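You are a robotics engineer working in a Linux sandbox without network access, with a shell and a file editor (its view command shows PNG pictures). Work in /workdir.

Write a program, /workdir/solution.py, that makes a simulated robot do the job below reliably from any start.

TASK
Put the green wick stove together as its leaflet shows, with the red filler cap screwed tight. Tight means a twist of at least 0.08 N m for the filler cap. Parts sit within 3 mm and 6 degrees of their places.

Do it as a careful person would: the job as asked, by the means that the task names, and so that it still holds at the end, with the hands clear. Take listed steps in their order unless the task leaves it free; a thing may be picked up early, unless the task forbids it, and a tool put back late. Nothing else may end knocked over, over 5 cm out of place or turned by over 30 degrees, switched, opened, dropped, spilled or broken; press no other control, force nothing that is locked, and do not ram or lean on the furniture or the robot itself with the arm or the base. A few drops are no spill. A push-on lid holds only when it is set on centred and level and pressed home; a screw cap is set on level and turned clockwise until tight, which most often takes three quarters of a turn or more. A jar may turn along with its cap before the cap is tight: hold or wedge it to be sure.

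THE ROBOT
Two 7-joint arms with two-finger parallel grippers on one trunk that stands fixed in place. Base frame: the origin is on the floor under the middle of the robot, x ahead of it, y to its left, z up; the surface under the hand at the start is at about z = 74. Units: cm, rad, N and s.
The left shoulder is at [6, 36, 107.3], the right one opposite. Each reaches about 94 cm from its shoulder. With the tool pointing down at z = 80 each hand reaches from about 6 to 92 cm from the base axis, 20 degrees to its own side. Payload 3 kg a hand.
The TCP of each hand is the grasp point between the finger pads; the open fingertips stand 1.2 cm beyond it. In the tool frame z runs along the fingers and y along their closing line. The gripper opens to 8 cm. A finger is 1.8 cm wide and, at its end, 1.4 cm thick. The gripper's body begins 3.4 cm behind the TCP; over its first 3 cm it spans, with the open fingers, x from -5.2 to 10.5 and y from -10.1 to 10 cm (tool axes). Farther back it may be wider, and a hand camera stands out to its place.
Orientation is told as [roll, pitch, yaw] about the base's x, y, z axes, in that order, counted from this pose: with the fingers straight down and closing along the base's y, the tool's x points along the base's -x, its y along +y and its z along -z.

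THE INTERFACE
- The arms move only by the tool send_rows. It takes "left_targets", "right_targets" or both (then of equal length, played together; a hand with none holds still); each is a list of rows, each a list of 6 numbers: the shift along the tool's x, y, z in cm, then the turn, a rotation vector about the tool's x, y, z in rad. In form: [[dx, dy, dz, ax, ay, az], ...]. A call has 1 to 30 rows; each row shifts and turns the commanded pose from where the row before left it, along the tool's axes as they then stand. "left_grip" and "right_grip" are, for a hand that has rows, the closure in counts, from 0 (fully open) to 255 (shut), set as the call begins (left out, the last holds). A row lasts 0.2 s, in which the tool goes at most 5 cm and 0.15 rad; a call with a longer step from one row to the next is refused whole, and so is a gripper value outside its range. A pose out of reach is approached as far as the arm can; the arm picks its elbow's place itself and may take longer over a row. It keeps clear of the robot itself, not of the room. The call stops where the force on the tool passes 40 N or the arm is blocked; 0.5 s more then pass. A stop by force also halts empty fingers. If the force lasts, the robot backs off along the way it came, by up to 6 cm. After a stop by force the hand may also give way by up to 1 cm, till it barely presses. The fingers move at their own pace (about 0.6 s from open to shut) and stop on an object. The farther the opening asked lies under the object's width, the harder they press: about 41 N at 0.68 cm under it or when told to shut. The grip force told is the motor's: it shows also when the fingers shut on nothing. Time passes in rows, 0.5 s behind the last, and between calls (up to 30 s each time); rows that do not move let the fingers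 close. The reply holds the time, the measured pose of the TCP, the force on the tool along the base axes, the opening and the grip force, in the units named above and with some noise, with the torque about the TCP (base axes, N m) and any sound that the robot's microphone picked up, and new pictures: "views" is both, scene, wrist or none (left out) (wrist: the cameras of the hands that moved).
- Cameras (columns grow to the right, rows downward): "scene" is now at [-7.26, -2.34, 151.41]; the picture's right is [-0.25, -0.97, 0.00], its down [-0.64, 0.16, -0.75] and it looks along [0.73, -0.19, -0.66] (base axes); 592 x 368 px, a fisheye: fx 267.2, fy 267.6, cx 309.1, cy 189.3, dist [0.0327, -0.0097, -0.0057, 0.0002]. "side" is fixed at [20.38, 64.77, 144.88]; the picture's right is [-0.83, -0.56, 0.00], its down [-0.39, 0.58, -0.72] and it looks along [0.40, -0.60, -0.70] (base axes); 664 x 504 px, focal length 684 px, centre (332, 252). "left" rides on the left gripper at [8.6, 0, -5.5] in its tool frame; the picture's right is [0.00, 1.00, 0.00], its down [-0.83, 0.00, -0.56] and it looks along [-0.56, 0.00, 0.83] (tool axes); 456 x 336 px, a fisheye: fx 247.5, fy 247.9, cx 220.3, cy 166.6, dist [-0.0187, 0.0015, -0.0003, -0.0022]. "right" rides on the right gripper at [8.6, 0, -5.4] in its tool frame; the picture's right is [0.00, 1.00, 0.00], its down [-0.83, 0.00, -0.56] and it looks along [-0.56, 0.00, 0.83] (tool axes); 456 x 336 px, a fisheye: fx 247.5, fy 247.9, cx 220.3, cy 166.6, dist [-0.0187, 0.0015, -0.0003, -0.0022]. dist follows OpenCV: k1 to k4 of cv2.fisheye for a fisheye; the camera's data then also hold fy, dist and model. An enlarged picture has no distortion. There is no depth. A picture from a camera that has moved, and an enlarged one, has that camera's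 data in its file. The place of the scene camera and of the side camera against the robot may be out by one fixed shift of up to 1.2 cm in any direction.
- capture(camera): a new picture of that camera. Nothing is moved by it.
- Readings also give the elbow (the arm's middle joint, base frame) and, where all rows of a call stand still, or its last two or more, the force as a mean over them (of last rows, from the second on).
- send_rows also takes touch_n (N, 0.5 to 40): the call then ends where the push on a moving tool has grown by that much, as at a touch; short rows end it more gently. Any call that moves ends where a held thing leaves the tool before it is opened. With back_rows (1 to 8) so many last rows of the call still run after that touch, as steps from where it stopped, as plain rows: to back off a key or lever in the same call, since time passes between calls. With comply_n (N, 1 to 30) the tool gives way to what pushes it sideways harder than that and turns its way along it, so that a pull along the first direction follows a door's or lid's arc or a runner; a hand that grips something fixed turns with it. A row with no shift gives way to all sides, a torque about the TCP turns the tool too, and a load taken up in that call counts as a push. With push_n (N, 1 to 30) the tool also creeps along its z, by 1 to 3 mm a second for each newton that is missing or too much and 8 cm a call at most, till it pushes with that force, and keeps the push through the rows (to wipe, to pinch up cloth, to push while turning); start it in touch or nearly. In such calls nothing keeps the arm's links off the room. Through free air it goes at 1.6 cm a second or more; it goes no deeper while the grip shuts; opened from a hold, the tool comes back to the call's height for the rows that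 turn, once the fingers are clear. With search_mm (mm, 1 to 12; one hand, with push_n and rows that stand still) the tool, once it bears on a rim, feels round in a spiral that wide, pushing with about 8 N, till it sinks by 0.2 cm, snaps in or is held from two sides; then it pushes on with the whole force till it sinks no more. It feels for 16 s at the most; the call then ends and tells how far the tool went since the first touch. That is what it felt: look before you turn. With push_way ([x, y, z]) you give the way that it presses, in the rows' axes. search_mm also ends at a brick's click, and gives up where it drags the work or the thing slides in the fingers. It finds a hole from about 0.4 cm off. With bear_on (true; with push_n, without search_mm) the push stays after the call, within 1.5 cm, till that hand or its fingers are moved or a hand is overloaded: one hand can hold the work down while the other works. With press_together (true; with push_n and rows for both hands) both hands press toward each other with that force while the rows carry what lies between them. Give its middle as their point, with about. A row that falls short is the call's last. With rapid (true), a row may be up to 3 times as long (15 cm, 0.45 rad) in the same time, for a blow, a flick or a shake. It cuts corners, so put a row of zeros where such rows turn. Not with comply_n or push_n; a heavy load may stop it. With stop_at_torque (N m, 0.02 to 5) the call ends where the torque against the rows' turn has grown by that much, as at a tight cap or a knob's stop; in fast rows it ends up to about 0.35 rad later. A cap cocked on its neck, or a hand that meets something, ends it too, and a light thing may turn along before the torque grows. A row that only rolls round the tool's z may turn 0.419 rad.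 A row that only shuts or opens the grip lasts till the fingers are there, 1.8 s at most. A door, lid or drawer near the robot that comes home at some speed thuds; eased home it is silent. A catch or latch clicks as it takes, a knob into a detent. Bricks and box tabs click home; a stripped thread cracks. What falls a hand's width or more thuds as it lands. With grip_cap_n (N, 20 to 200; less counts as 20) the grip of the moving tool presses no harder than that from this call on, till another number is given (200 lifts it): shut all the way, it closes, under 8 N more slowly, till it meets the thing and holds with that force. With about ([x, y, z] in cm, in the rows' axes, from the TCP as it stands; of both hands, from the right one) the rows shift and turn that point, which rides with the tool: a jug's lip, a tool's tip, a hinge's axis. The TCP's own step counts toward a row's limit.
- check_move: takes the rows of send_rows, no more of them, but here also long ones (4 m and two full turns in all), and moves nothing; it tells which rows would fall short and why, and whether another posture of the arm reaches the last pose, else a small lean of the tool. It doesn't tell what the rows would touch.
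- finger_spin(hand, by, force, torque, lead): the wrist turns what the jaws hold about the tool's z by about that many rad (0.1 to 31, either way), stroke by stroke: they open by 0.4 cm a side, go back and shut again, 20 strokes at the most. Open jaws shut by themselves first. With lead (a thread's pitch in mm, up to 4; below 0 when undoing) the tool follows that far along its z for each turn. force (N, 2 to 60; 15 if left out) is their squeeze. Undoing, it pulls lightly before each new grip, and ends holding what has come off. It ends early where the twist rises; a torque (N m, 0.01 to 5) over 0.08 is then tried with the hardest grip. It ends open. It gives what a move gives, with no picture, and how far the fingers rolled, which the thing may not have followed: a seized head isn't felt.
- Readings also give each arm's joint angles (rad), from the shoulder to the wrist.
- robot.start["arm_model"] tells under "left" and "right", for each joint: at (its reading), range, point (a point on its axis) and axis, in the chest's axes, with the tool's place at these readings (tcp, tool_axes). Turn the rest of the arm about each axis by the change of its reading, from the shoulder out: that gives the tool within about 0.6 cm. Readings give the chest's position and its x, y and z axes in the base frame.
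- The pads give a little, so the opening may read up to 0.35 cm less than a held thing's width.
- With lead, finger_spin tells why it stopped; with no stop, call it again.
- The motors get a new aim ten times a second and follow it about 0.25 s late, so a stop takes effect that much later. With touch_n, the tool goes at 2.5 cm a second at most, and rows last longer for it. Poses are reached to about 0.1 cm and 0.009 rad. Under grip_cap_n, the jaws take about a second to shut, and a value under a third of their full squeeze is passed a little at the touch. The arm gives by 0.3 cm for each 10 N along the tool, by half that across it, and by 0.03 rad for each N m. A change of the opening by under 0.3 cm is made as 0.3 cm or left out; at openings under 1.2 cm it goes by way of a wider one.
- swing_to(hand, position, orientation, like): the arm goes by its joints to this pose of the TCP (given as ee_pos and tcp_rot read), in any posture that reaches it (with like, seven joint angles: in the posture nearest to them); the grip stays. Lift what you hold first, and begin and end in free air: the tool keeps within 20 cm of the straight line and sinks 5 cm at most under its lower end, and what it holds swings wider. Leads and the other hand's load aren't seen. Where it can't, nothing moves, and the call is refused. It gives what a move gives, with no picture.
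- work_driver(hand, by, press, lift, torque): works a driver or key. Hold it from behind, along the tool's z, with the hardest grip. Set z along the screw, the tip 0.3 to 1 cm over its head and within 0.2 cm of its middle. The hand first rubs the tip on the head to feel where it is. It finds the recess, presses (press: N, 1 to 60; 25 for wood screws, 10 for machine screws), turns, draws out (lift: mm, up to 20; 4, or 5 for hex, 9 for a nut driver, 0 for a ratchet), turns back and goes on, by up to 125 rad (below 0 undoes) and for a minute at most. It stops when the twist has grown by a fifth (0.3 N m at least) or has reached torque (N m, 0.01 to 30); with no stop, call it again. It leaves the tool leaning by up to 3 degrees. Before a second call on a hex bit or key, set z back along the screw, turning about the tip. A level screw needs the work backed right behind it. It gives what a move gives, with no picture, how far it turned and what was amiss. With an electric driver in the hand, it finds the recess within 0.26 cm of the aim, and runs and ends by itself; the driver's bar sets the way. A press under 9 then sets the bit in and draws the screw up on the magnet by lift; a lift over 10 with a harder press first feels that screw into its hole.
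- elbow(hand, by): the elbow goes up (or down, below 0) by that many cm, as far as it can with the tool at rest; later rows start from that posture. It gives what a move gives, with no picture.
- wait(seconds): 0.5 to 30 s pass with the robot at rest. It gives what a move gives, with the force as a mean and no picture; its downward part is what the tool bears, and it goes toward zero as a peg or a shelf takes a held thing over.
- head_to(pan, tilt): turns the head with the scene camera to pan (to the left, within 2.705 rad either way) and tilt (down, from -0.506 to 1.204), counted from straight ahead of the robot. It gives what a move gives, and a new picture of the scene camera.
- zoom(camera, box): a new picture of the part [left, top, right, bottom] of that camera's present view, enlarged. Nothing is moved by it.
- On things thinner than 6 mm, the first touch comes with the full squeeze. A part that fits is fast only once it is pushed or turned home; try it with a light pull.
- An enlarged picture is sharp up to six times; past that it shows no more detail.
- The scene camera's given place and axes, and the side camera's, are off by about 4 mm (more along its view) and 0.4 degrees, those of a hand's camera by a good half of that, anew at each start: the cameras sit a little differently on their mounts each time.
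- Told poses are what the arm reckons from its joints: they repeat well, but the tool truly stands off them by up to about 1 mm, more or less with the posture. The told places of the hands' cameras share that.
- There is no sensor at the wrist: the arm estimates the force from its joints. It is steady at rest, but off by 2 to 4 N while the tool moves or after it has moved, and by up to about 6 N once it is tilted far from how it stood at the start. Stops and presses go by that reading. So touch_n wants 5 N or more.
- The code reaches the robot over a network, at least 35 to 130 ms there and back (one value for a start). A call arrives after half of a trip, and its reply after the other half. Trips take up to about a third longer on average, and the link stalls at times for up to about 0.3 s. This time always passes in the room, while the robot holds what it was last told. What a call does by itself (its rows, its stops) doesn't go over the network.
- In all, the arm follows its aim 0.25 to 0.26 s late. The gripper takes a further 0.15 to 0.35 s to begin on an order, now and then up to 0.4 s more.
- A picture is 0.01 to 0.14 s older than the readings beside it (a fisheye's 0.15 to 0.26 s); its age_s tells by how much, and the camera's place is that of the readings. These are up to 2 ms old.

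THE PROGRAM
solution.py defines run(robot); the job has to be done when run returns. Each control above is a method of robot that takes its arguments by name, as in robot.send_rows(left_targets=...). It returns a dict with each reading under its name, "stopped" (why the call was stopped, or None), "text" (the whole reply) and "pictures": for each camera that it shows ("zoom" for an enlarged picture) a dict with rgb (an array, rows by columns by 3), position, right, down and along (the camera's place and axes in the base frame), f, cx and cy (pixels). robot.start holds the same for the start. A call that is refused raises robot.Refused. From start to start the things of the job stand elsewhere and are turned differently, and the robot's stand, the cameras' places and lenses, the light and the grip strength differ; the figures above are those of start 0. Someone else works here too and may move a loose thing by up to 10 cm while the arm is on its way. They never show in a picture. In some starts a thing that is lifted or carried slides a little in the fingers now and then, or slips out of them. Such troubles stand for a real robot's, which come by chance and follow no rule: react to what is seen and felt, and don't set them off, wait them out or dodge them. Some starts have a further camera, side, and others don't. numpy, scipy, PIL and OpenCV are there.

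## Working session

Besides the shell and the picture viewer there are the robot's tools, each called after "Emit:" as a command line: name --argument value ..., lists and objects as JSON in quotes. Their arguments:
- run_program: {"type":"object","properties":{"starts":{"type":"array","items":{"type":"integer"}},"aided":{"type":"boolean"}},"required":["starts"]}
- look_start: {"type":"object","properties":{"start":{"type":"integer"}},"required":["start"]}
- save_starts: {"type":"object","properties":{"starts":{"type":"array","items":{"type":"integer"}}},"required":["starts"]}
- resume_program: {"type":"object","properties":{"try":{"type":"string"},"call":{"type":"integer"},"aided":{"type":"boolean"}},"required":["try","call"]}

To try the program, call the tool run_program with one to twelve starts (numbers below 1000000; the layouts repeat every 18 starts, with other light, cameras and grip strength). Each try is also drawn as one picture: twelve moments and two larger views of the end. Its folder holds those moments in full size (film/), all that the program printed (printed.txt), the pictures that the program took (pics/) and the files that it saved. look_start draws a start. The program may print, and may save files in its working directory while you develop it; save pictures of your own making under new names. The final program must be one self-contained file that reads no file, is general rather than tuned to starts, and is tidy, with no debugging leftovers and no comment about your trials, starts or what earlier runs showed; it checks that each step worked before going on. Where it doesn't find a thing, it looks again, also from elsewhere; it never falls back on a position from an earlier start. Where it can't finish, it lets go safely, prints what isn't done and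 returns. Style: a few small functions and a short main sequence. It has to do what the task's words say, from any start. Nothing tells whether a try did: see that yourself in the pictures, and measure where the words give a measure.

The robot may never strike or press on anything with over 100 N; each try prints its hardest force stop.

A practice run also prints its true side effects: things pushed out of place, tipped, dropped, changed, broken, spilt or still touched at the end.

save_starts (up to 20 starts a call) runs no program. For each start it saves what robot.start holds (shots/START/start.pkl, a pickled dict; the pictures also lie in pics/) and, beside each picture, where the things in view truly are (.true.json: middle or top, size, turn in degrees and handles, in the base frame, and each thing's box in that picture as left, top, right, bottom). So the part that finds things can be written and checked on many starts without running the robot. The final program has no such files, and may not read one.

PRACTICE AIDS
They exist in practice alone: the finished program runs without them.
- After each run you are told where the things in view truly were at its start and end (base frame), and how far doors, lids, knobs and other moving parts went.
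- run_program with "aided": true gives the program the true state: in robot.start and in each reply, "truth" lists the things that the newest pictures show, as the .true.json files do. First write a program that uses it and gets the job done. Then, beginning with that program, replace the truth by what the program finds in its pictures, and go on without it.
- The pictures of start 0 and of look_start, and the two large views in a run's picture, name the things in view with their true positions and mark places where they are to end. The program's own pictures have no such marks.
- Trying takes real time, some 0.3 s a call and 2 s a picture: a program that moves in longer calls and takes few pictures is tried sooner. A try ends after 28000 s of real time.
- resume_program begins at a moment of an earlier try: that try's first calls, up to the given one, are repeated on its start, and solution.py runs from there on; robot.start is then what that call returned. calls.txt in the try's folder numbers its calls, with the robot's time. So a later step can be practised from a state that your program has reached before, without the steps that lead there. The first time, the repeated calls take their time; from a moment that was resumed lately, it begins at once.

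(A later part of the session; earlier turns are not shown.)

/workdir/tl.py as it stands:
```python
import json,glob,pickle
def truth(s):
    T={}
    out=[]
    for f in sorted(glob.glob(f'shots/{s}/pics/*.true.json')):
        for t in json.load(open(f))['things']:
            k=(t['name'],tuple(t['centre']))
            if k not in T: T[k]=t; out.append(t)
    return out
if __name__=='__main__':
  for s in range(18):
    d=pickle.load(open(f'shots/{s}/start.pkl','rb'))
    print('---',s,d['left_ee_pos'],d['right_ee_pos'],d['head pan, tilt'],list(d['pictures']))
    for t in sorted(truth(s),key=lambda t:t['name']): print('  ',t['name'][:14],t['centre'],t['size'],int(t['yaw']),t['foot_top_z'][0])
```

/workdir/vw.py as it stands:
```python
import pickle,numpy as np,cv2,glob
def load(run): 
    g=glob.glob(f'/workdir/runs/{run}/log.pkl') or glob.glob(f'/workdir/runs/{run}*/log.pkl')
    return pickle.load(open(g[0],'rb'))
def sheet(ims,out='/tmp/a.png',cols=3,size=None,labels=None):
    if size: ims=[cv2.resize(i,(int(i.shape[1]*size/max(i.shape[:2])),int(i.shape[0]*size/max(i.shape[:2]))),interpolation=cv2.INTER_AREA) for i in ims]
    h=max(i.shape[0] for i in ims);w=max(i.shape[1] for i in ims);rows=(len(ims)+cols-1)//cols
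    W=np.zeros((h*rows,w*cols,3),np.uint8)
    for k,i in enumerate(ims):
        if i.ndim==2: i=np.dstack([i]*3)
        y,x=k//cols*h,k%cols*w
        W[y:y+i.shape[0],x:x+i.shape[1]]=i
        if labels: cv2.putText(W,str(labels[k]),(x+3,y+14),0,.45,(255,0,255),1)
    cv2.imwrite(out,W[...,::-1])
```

View /tmp/a.png

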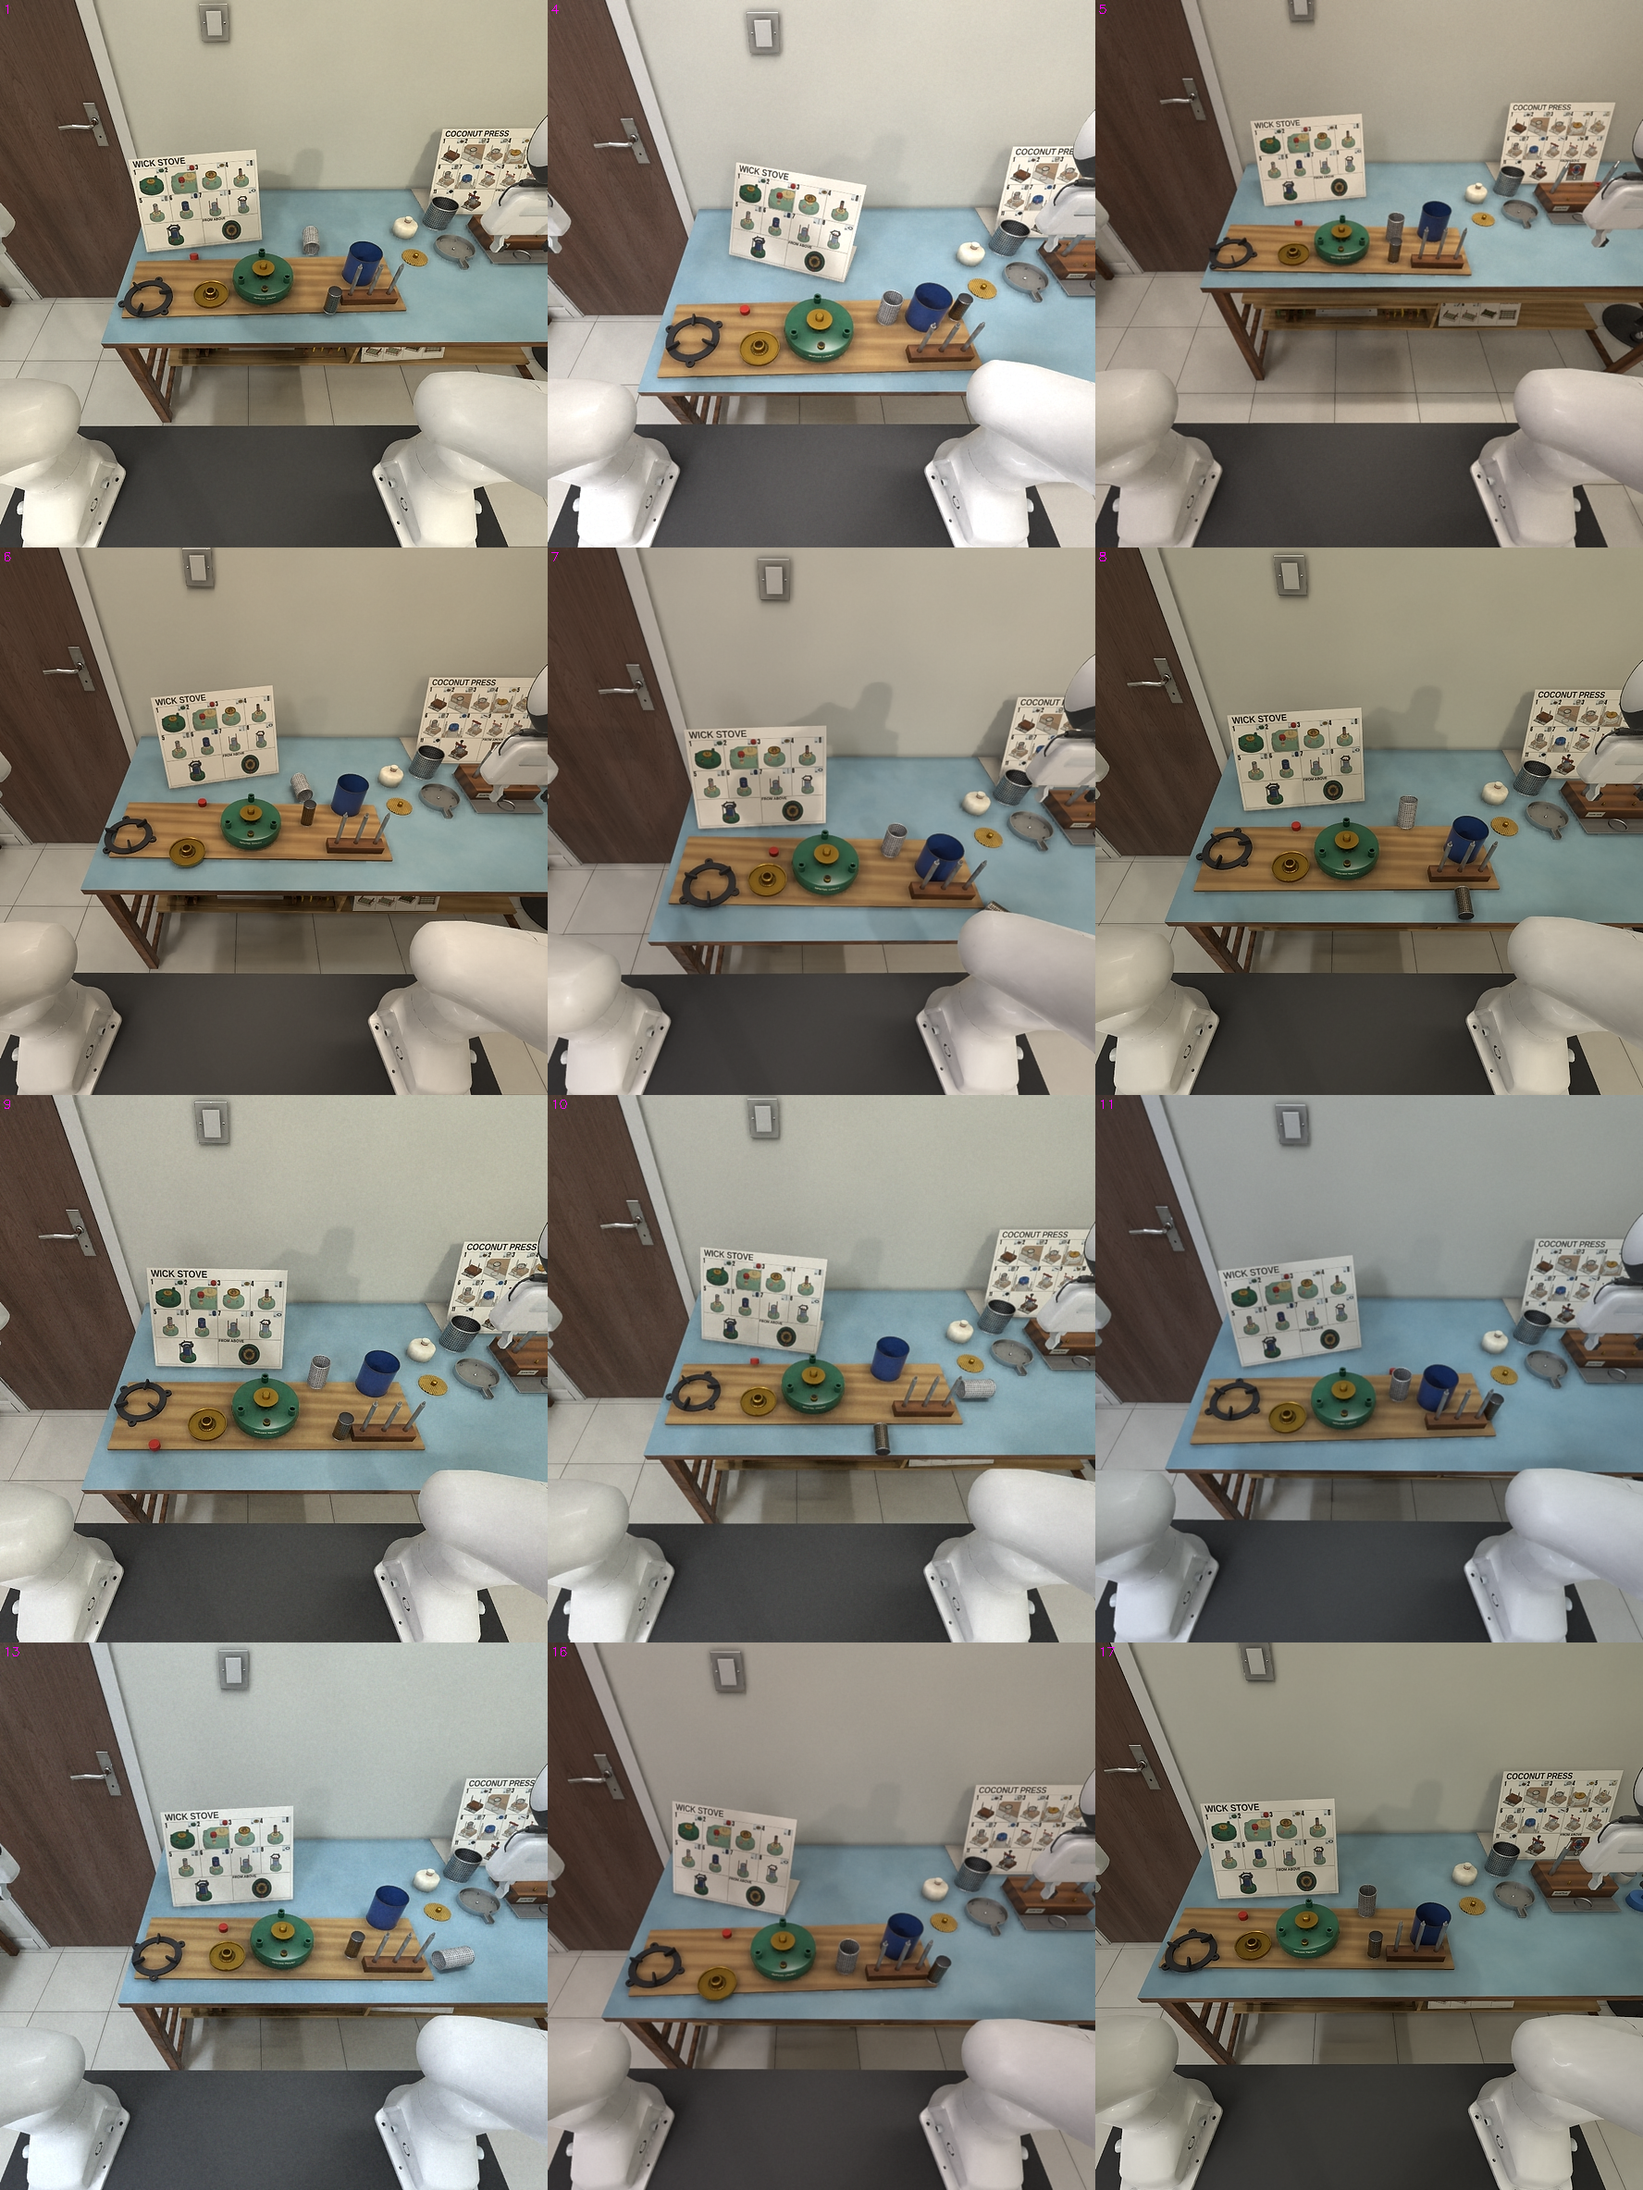

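View /tmp/b.png

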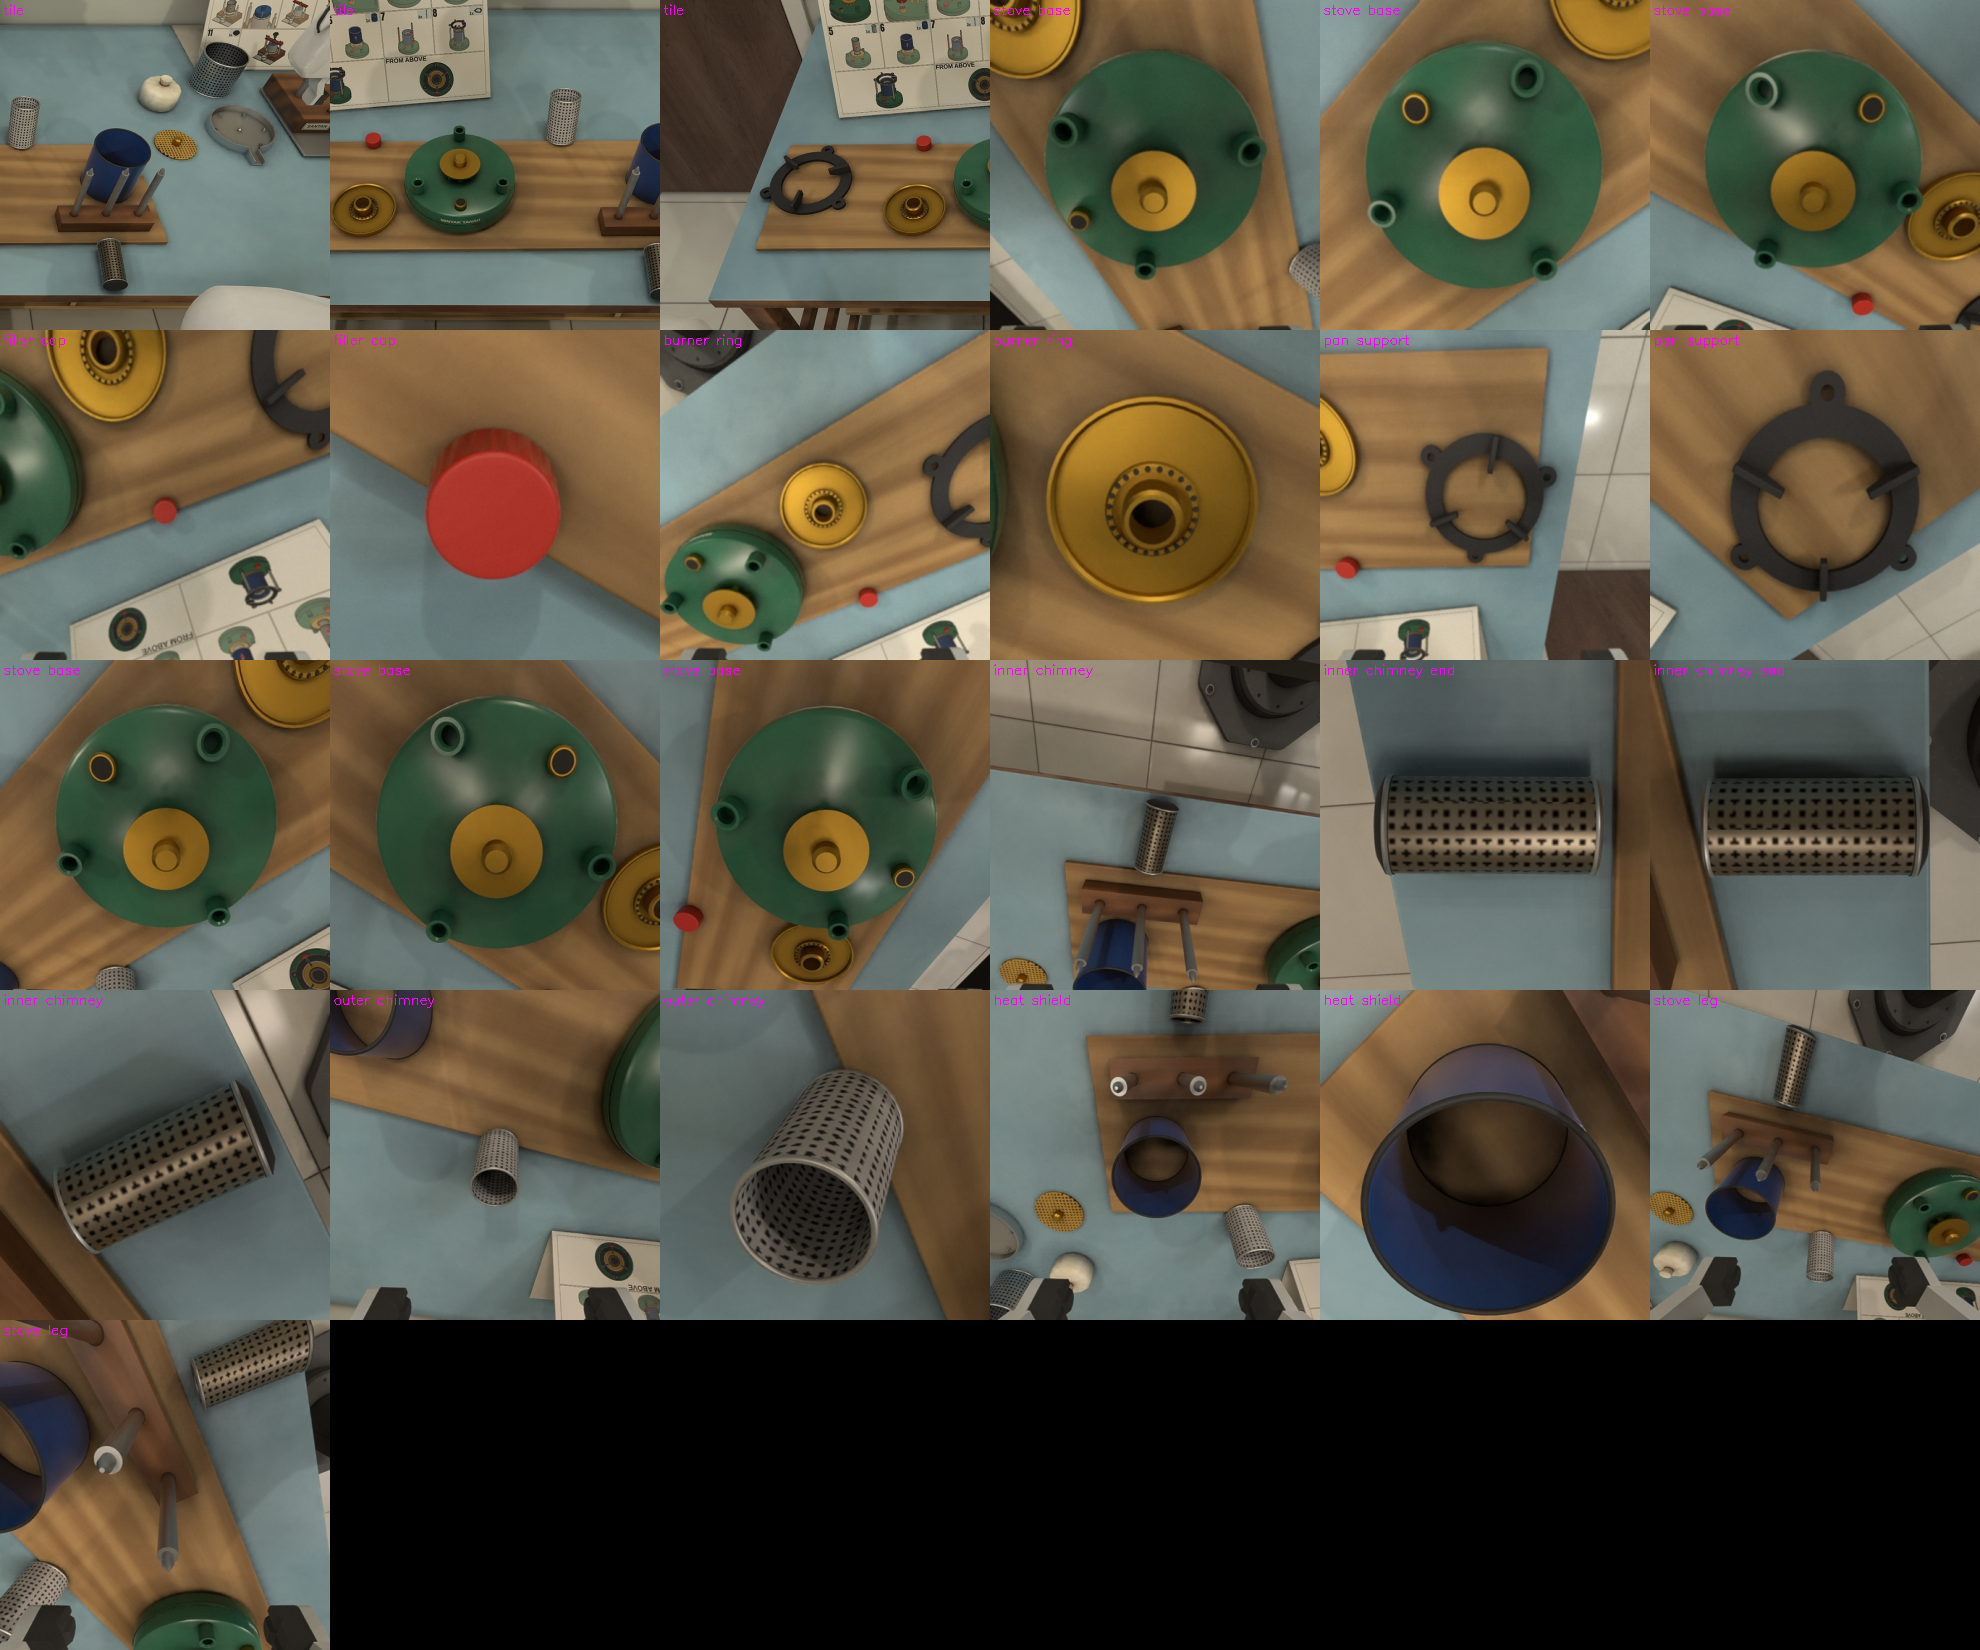

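```bash
cd /workdir; python -c "
from vw import *
ims=[];lab=[]
for s in (1,6,10,13):
    L=load(f'010_start{s}')
    for z in L:
        if z['tag'].startswith('outer'): ims.append(z['rgb']); lab.append(f'{s} '+z['tag'])
for s in (1,5,10,11):
    L=load(f'010_start{s}')
    z=[z for z in L if z['tag']=='filler cap'][-1]; ims.append(z['rgb']); lab.append(f'{s} cap')
sheet(ims,cols=4,size=400,labels=lab)
from tl import truth
for s in range(18):
    T={t['name']:t for t in truth(s)}
    B=np.array(T['stove base']['centre'])
    print(s,B[:2],' | '.join(f\"{n[:5]} {np.round(np.array(T[n]['centre'])-[B[0],B[1],0],1)} t{T[n]['tilt']} y{int(T[n]['yaw'])}\" for n in ('filler cap','burner ring','inner chimney','outer chimney','heat shield','pan support') if n in T))
"
```

```text
0 [57.4 -4.5] fille [-9.2 28.2 75.7] t0 y125 | burne [-4.1 16.6 76.1] t0 y-91 | inner [ -4.  -42.5  79.1] t0 y24 | outer [-11.4 -17.9  79.5] t0 y165 | heat  [ 11.4 -29.6  80.1] t0 y-82 | pan s [ 4.6 37.1 76.1] t0 y94
1 [61.6 -4.6] fille [12.7 23.6 75.3] t24 y93 | burne [-4.9 16.4 76.1] t0 y-88 | inner [-10.7 -20.   79.1] t0 y32 | outer [ 19.2 -17.7  76.9] t90 y86 | heat  [  3.5 -31.4  80.1] t0 y30 | pan s [-6.5 36.6 76.1] t0 y17
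2 [52.6  5.9] fille [-10.   31.3  75.7] t0 y-180 | burne [-4.4 16.6 76.1] t0 y-90 | inner [ -1.2 -41.5  79.1] t0 y45 | outer [ -2.2 -16.6  79.5] t0 y-164 | heat  [  2.8 -29.6  80.1] t0 y89 | pan s [ 1.1 33.5 76.1] t0 y-90
3 [60.8 -0.9] fille [ 5.6 15.8 75.7] t0 y-38 | burne [-3.9 16.6 76.1] t0 y-92 | inner [-11.  -16.7  79.1] t0 y23 | outer [ -3.6 -37.5  79.5] t0 y-93 | heat  [  8.8 -28.6  80.1] t0 y26 | pan s [-1.8 37.3 76.1] t0 y165
4 [41.6 -5. ] fille [ 8.  21.8 75.7] t0 y-97 | burne [-4.9 16.4 76.1] t0 y-88 | inner [  6.3 -40.7  79.1] t0 y178 | outer [  5.6 -20.2  79.5] t0 y167 | heat  [  5.3 -30.8  80.1] t0 y-88 | pan s [-1.3 36.3 76.1] t0 y-23
5 [77.6  1.3] fille [13.6 16.5 75.4] t27 y-31 | burne [-4.  16.6 76.1] t0 y-92 | inner [ -6.6 -17.5  79.1] t0 y-148 | outer [  4.7 -18.7  79.5] t0 y-134 | heat  [  7.4 -32.7  80.1] t0 y134 | pan s [-2.4 38.8 76.1] t0 y-65
6 [62.6 -1.3] fille [11.5 16.8 75.7] t0 y67 | burne [-10.2  19.3  76.1] t0 y82 | inner [  3.  -18.4  79.1] t0 y78 | outer [ 18.6 -18.1  76.9] t90 y-80 | heat  [ 10.5 -32.8  80.1] t0 y-57 | pan s [-4.3 39.4 76.1] t0 y49
7 [46.5 -9.2] fille [ 5.8 15.1 75.7] t0 y31 | burne [-4.2 16.6 76.1] t0 y-91 | inner [-16.2 -45.7  76. ] t90 y132 | outer [  7.  -20.7  79.5] t0 y81 | heat  [ -0.3 -31.8  80.1] t0 y-17 | pan s [-4.6 33.1 76.1] t0 y-80
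8 [51.4 -1. ] fille [11.3 16.3 75.7] t0 y14 | burne [-4.7 16.5 76.1] t0 y-89 | inner [-17.2 -31.3  75.9] t90 y-95 | outer [ 14.5 -19.5  79.1] t14 y159 | heat  [  1.7 -34.9  80.1] t0 y-79 | pan s [ 2.7 36.4 76.1] t0 y-100
9 [47.9 -4.7] fille [-11.6  30.   75.7] t0 y133 | burne [-4.5 16.5 76.1] t0 y-90 | inner [ -7.8 -20.4  79.1] t0 y168 | outer [ 12.  -16.6  79.5] t0 y18 | heat  [ 10.7 -33.8  80.1] t0 y-90 | pan s [ 3.1 37.1 76.1] t0 y83
10 [56.5 -4.5] fille [12.9 19.1 75.5] t33 y-124 | burne [-4.5 16.5 76.1] t0 y-90 | inner [-18.3 -18.2  76. ] t91 y85 | outer [ -0.7 -49.5  76.8] t90 y-178 | heat  [  8.8 -24.3  80.1] t0 y127 | pan s [-0.8 36.9 76.1] t0 y14
11 [50.8 -0.1] fille [ 13.8 -16.5  75.4] t27 y-78 | burne [-5.2 16.3 76.1] t0 y-88 | inner [ -3.8 -42.3  79.1] t0 y-152 | outer [  4.1 -16.9  79.5] t0 y-133 | heat  [  2.3 -27.5  80.1] t0 y-88 | pan s [ 2.  33.2 76.1] t0 y-88
12 [55.7 -4.6] fille [11.2 18.9 75.7] t0 y164 | burne [-4.  16.6 76.1] t0 y-92 | inner [-12.7 -15.7  79.1] t0 y-1 | outer [ 10.2 -20.1  79.5] t0 y-148 | heat  [  7.1 -32.4  80.1] t0 y19 | pan s [-5.4 39.3 76.1] t0 y31
13 [54.1 -9.2] fille [ 6.8 18.3 75.7] t0 y32 | burne [-4.4 16.6 76.1] t0 y-90 | inner [ -3.3 -21.   79.1] t0 y-120 | outer [ -6.4 -49.3  76.9] t90 y-169 | heat  [ 11.1 -33.9  80.1] t0 y-58 | pan s [-3.6 38.6 76.1] t0 y-27
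14 [45.7 -4. ] fille [ 8.7 18.8 75.7] t0 y156 | burne [-4.4 16.5 76.1] t0 y-90 | inner [ -3.8 -20.9  79.1] t0 y-20 | outer [ 11.5 -17.9  79.5] t0 y-123 | heat  [  0.6 -34.4  80.1] t0 y26 | pan s [ 4.4 35.6 76.1] t0 y-162
15 [54.8 -5.4] fille [11.8 20.2 75.7] t0 y-76 | burne [-3.6 16.7 76.1] t0 y-93 | inner [ -4.  -16.3  79.1] t0 y117 | outer [  8.6 -18.7  79.5] t0 y-172 | heat  [  5.7 -33.4  80.1] t0 y145 | pan s [-6.7 37.2 76.1] t0 y110
16 [49.7  4.1] fille [ 8.1 18.1 75.7] t0 y4 | burne [-10.2  18.3  76.1] t0 y-169 | inner [ -7.8 -42.9  79.1] t0 y117 | outer [ -3.9 -18.2  79.5] t0 y77 | heat  [  3.1 -34.5  80.1] t0 y152 | pan s [-4.3 36.7 76.1] t0 y168
17 [56.  11.2] fille [ 7.8 21.9 75.7] t0 y-11 | burne [-4.3 16.5 76.1] t0 y-91 | inner [ -7.4 -19.9  79.1] t0 y-140 | outer [ 10.4 -18.5  79.5] t0 y-59 | heat  [ -1.4 -36.4  80.1] t0 y-5 | pan s [-6.6 33.9 76.1] t0 y164
```

View /tmp/a.png

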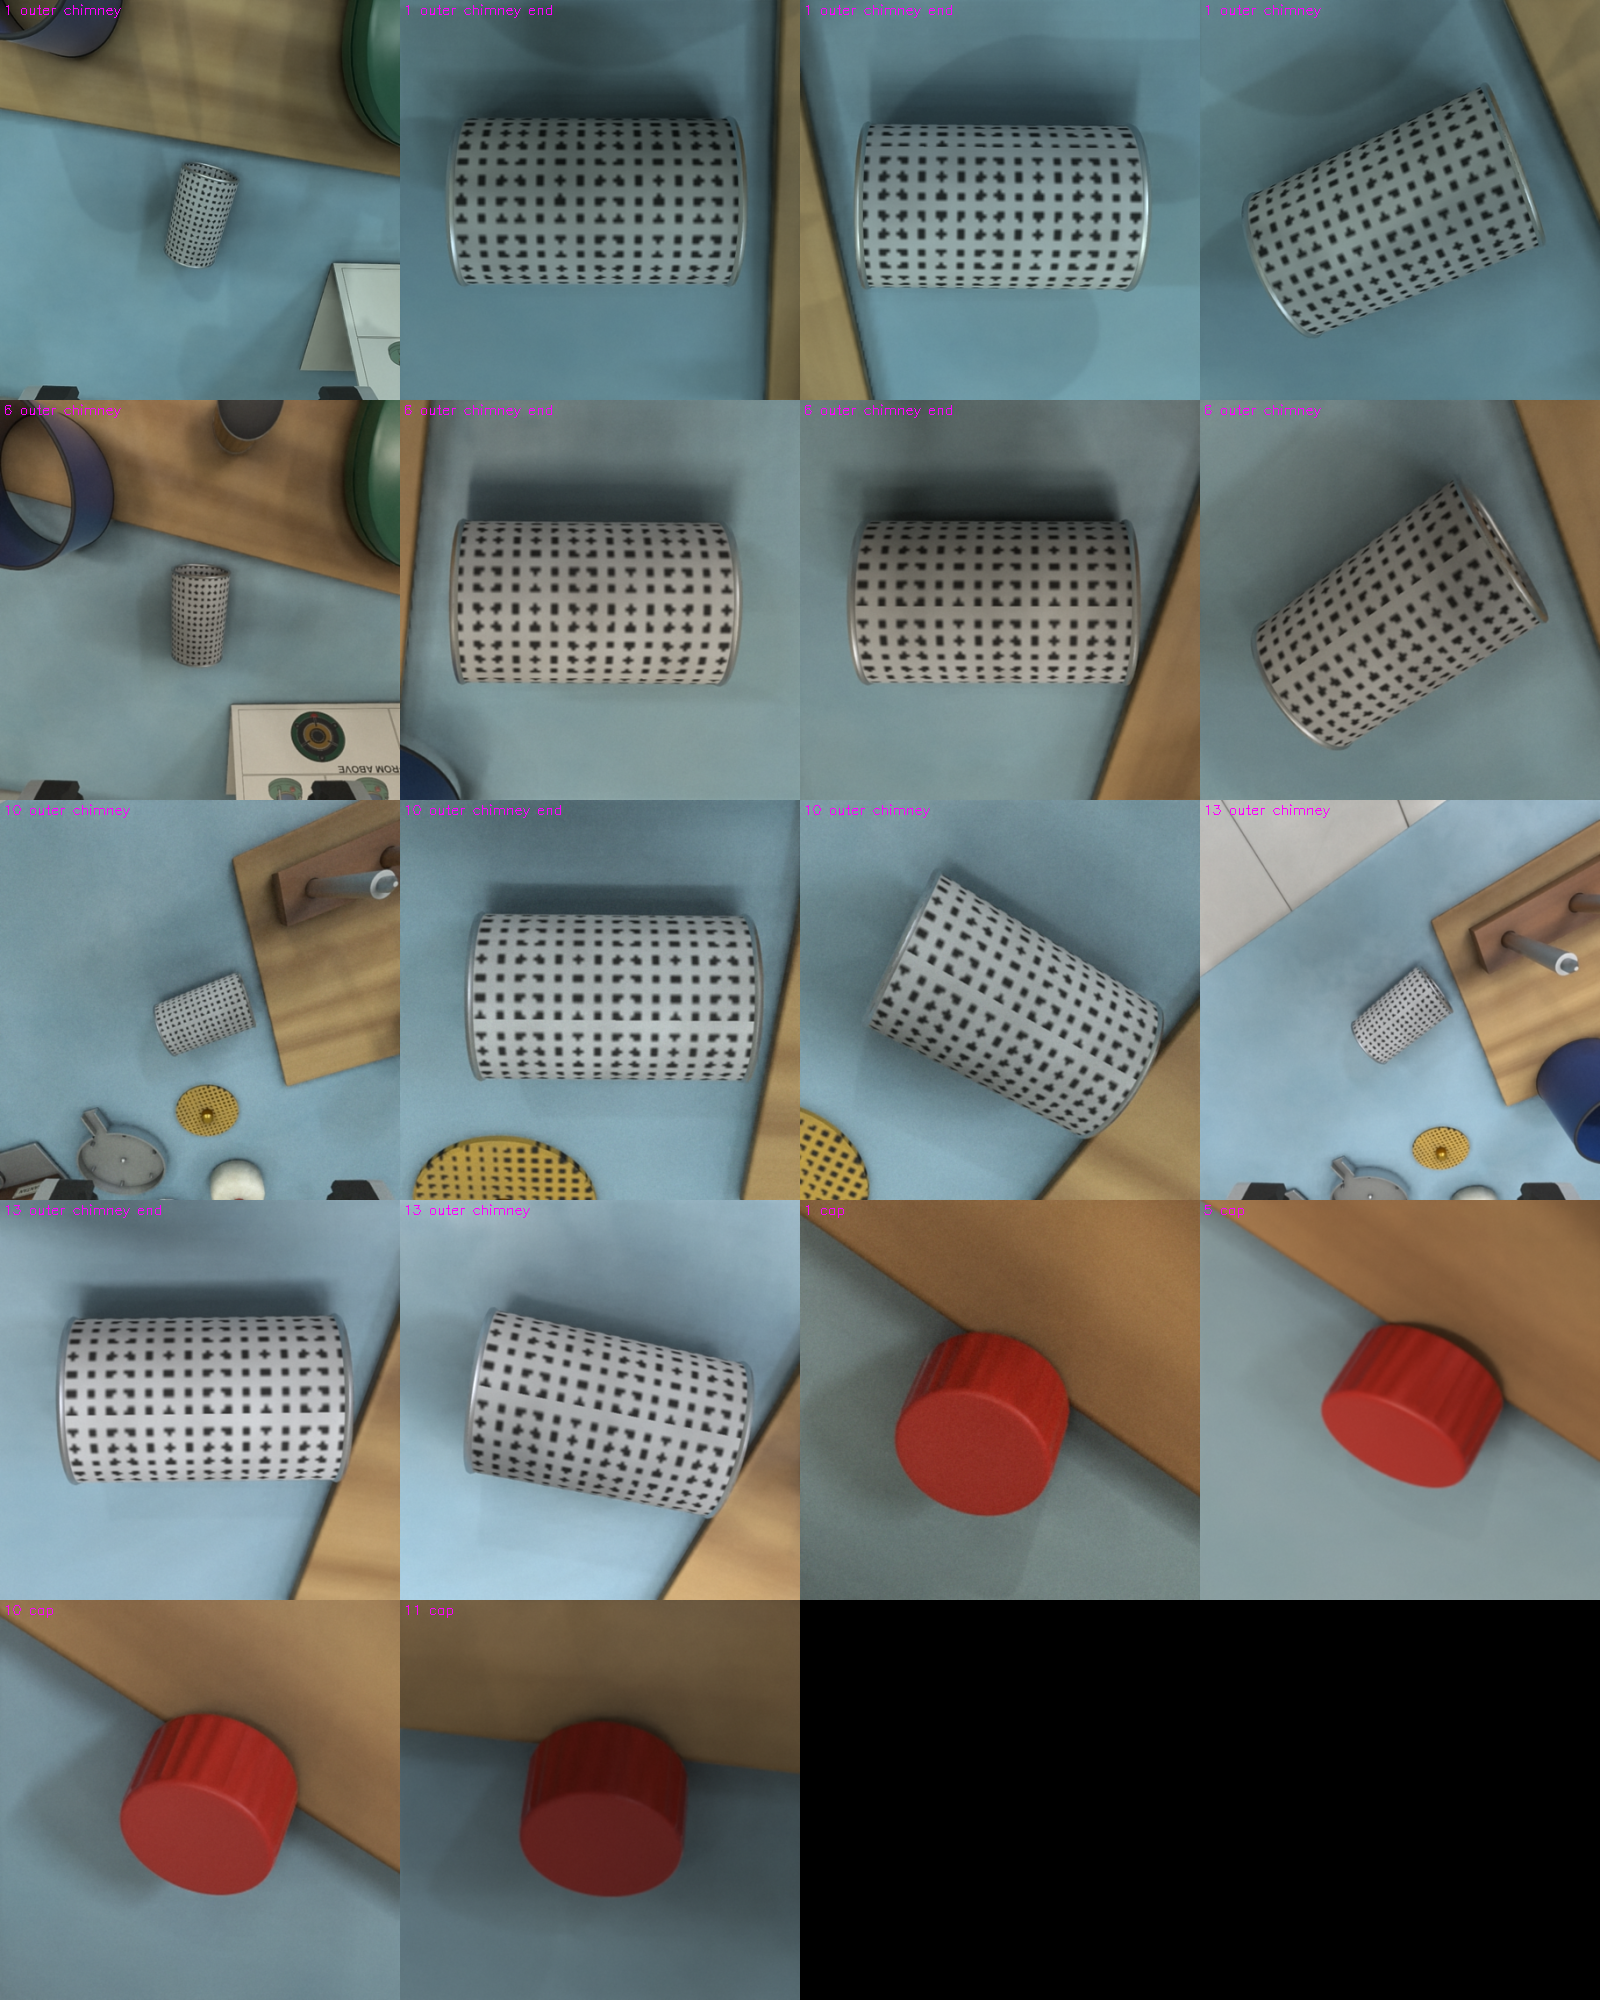

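```bash
cd /workdir; python -c "
from vw import *
ims=[];lab=[]
for s in (1,6,13):
    L=load(f'010_start{s}')
    z=[z for z in L if z['tag']=='outer chimney end'][0]
    im=z['rgb'][110:350,40:420]; ims.append(cv2.resize(im,None,fx=2.4,fy=2.4,interpolation=cv2.INTER_CUBIC)); lab.append(s)
L=load('010_start4'); z=[z for z in L if z['tag']=='outer chimney'][-1]; ims.append(cv2.resize(z['rgb'],None,fx=1.26,fy=1.26,interpolation=cv2.INTER_CUBIC)); lab.append(4)
sheet(ims,cols=2,labels=lab)
"
```

```text
(no output)
```

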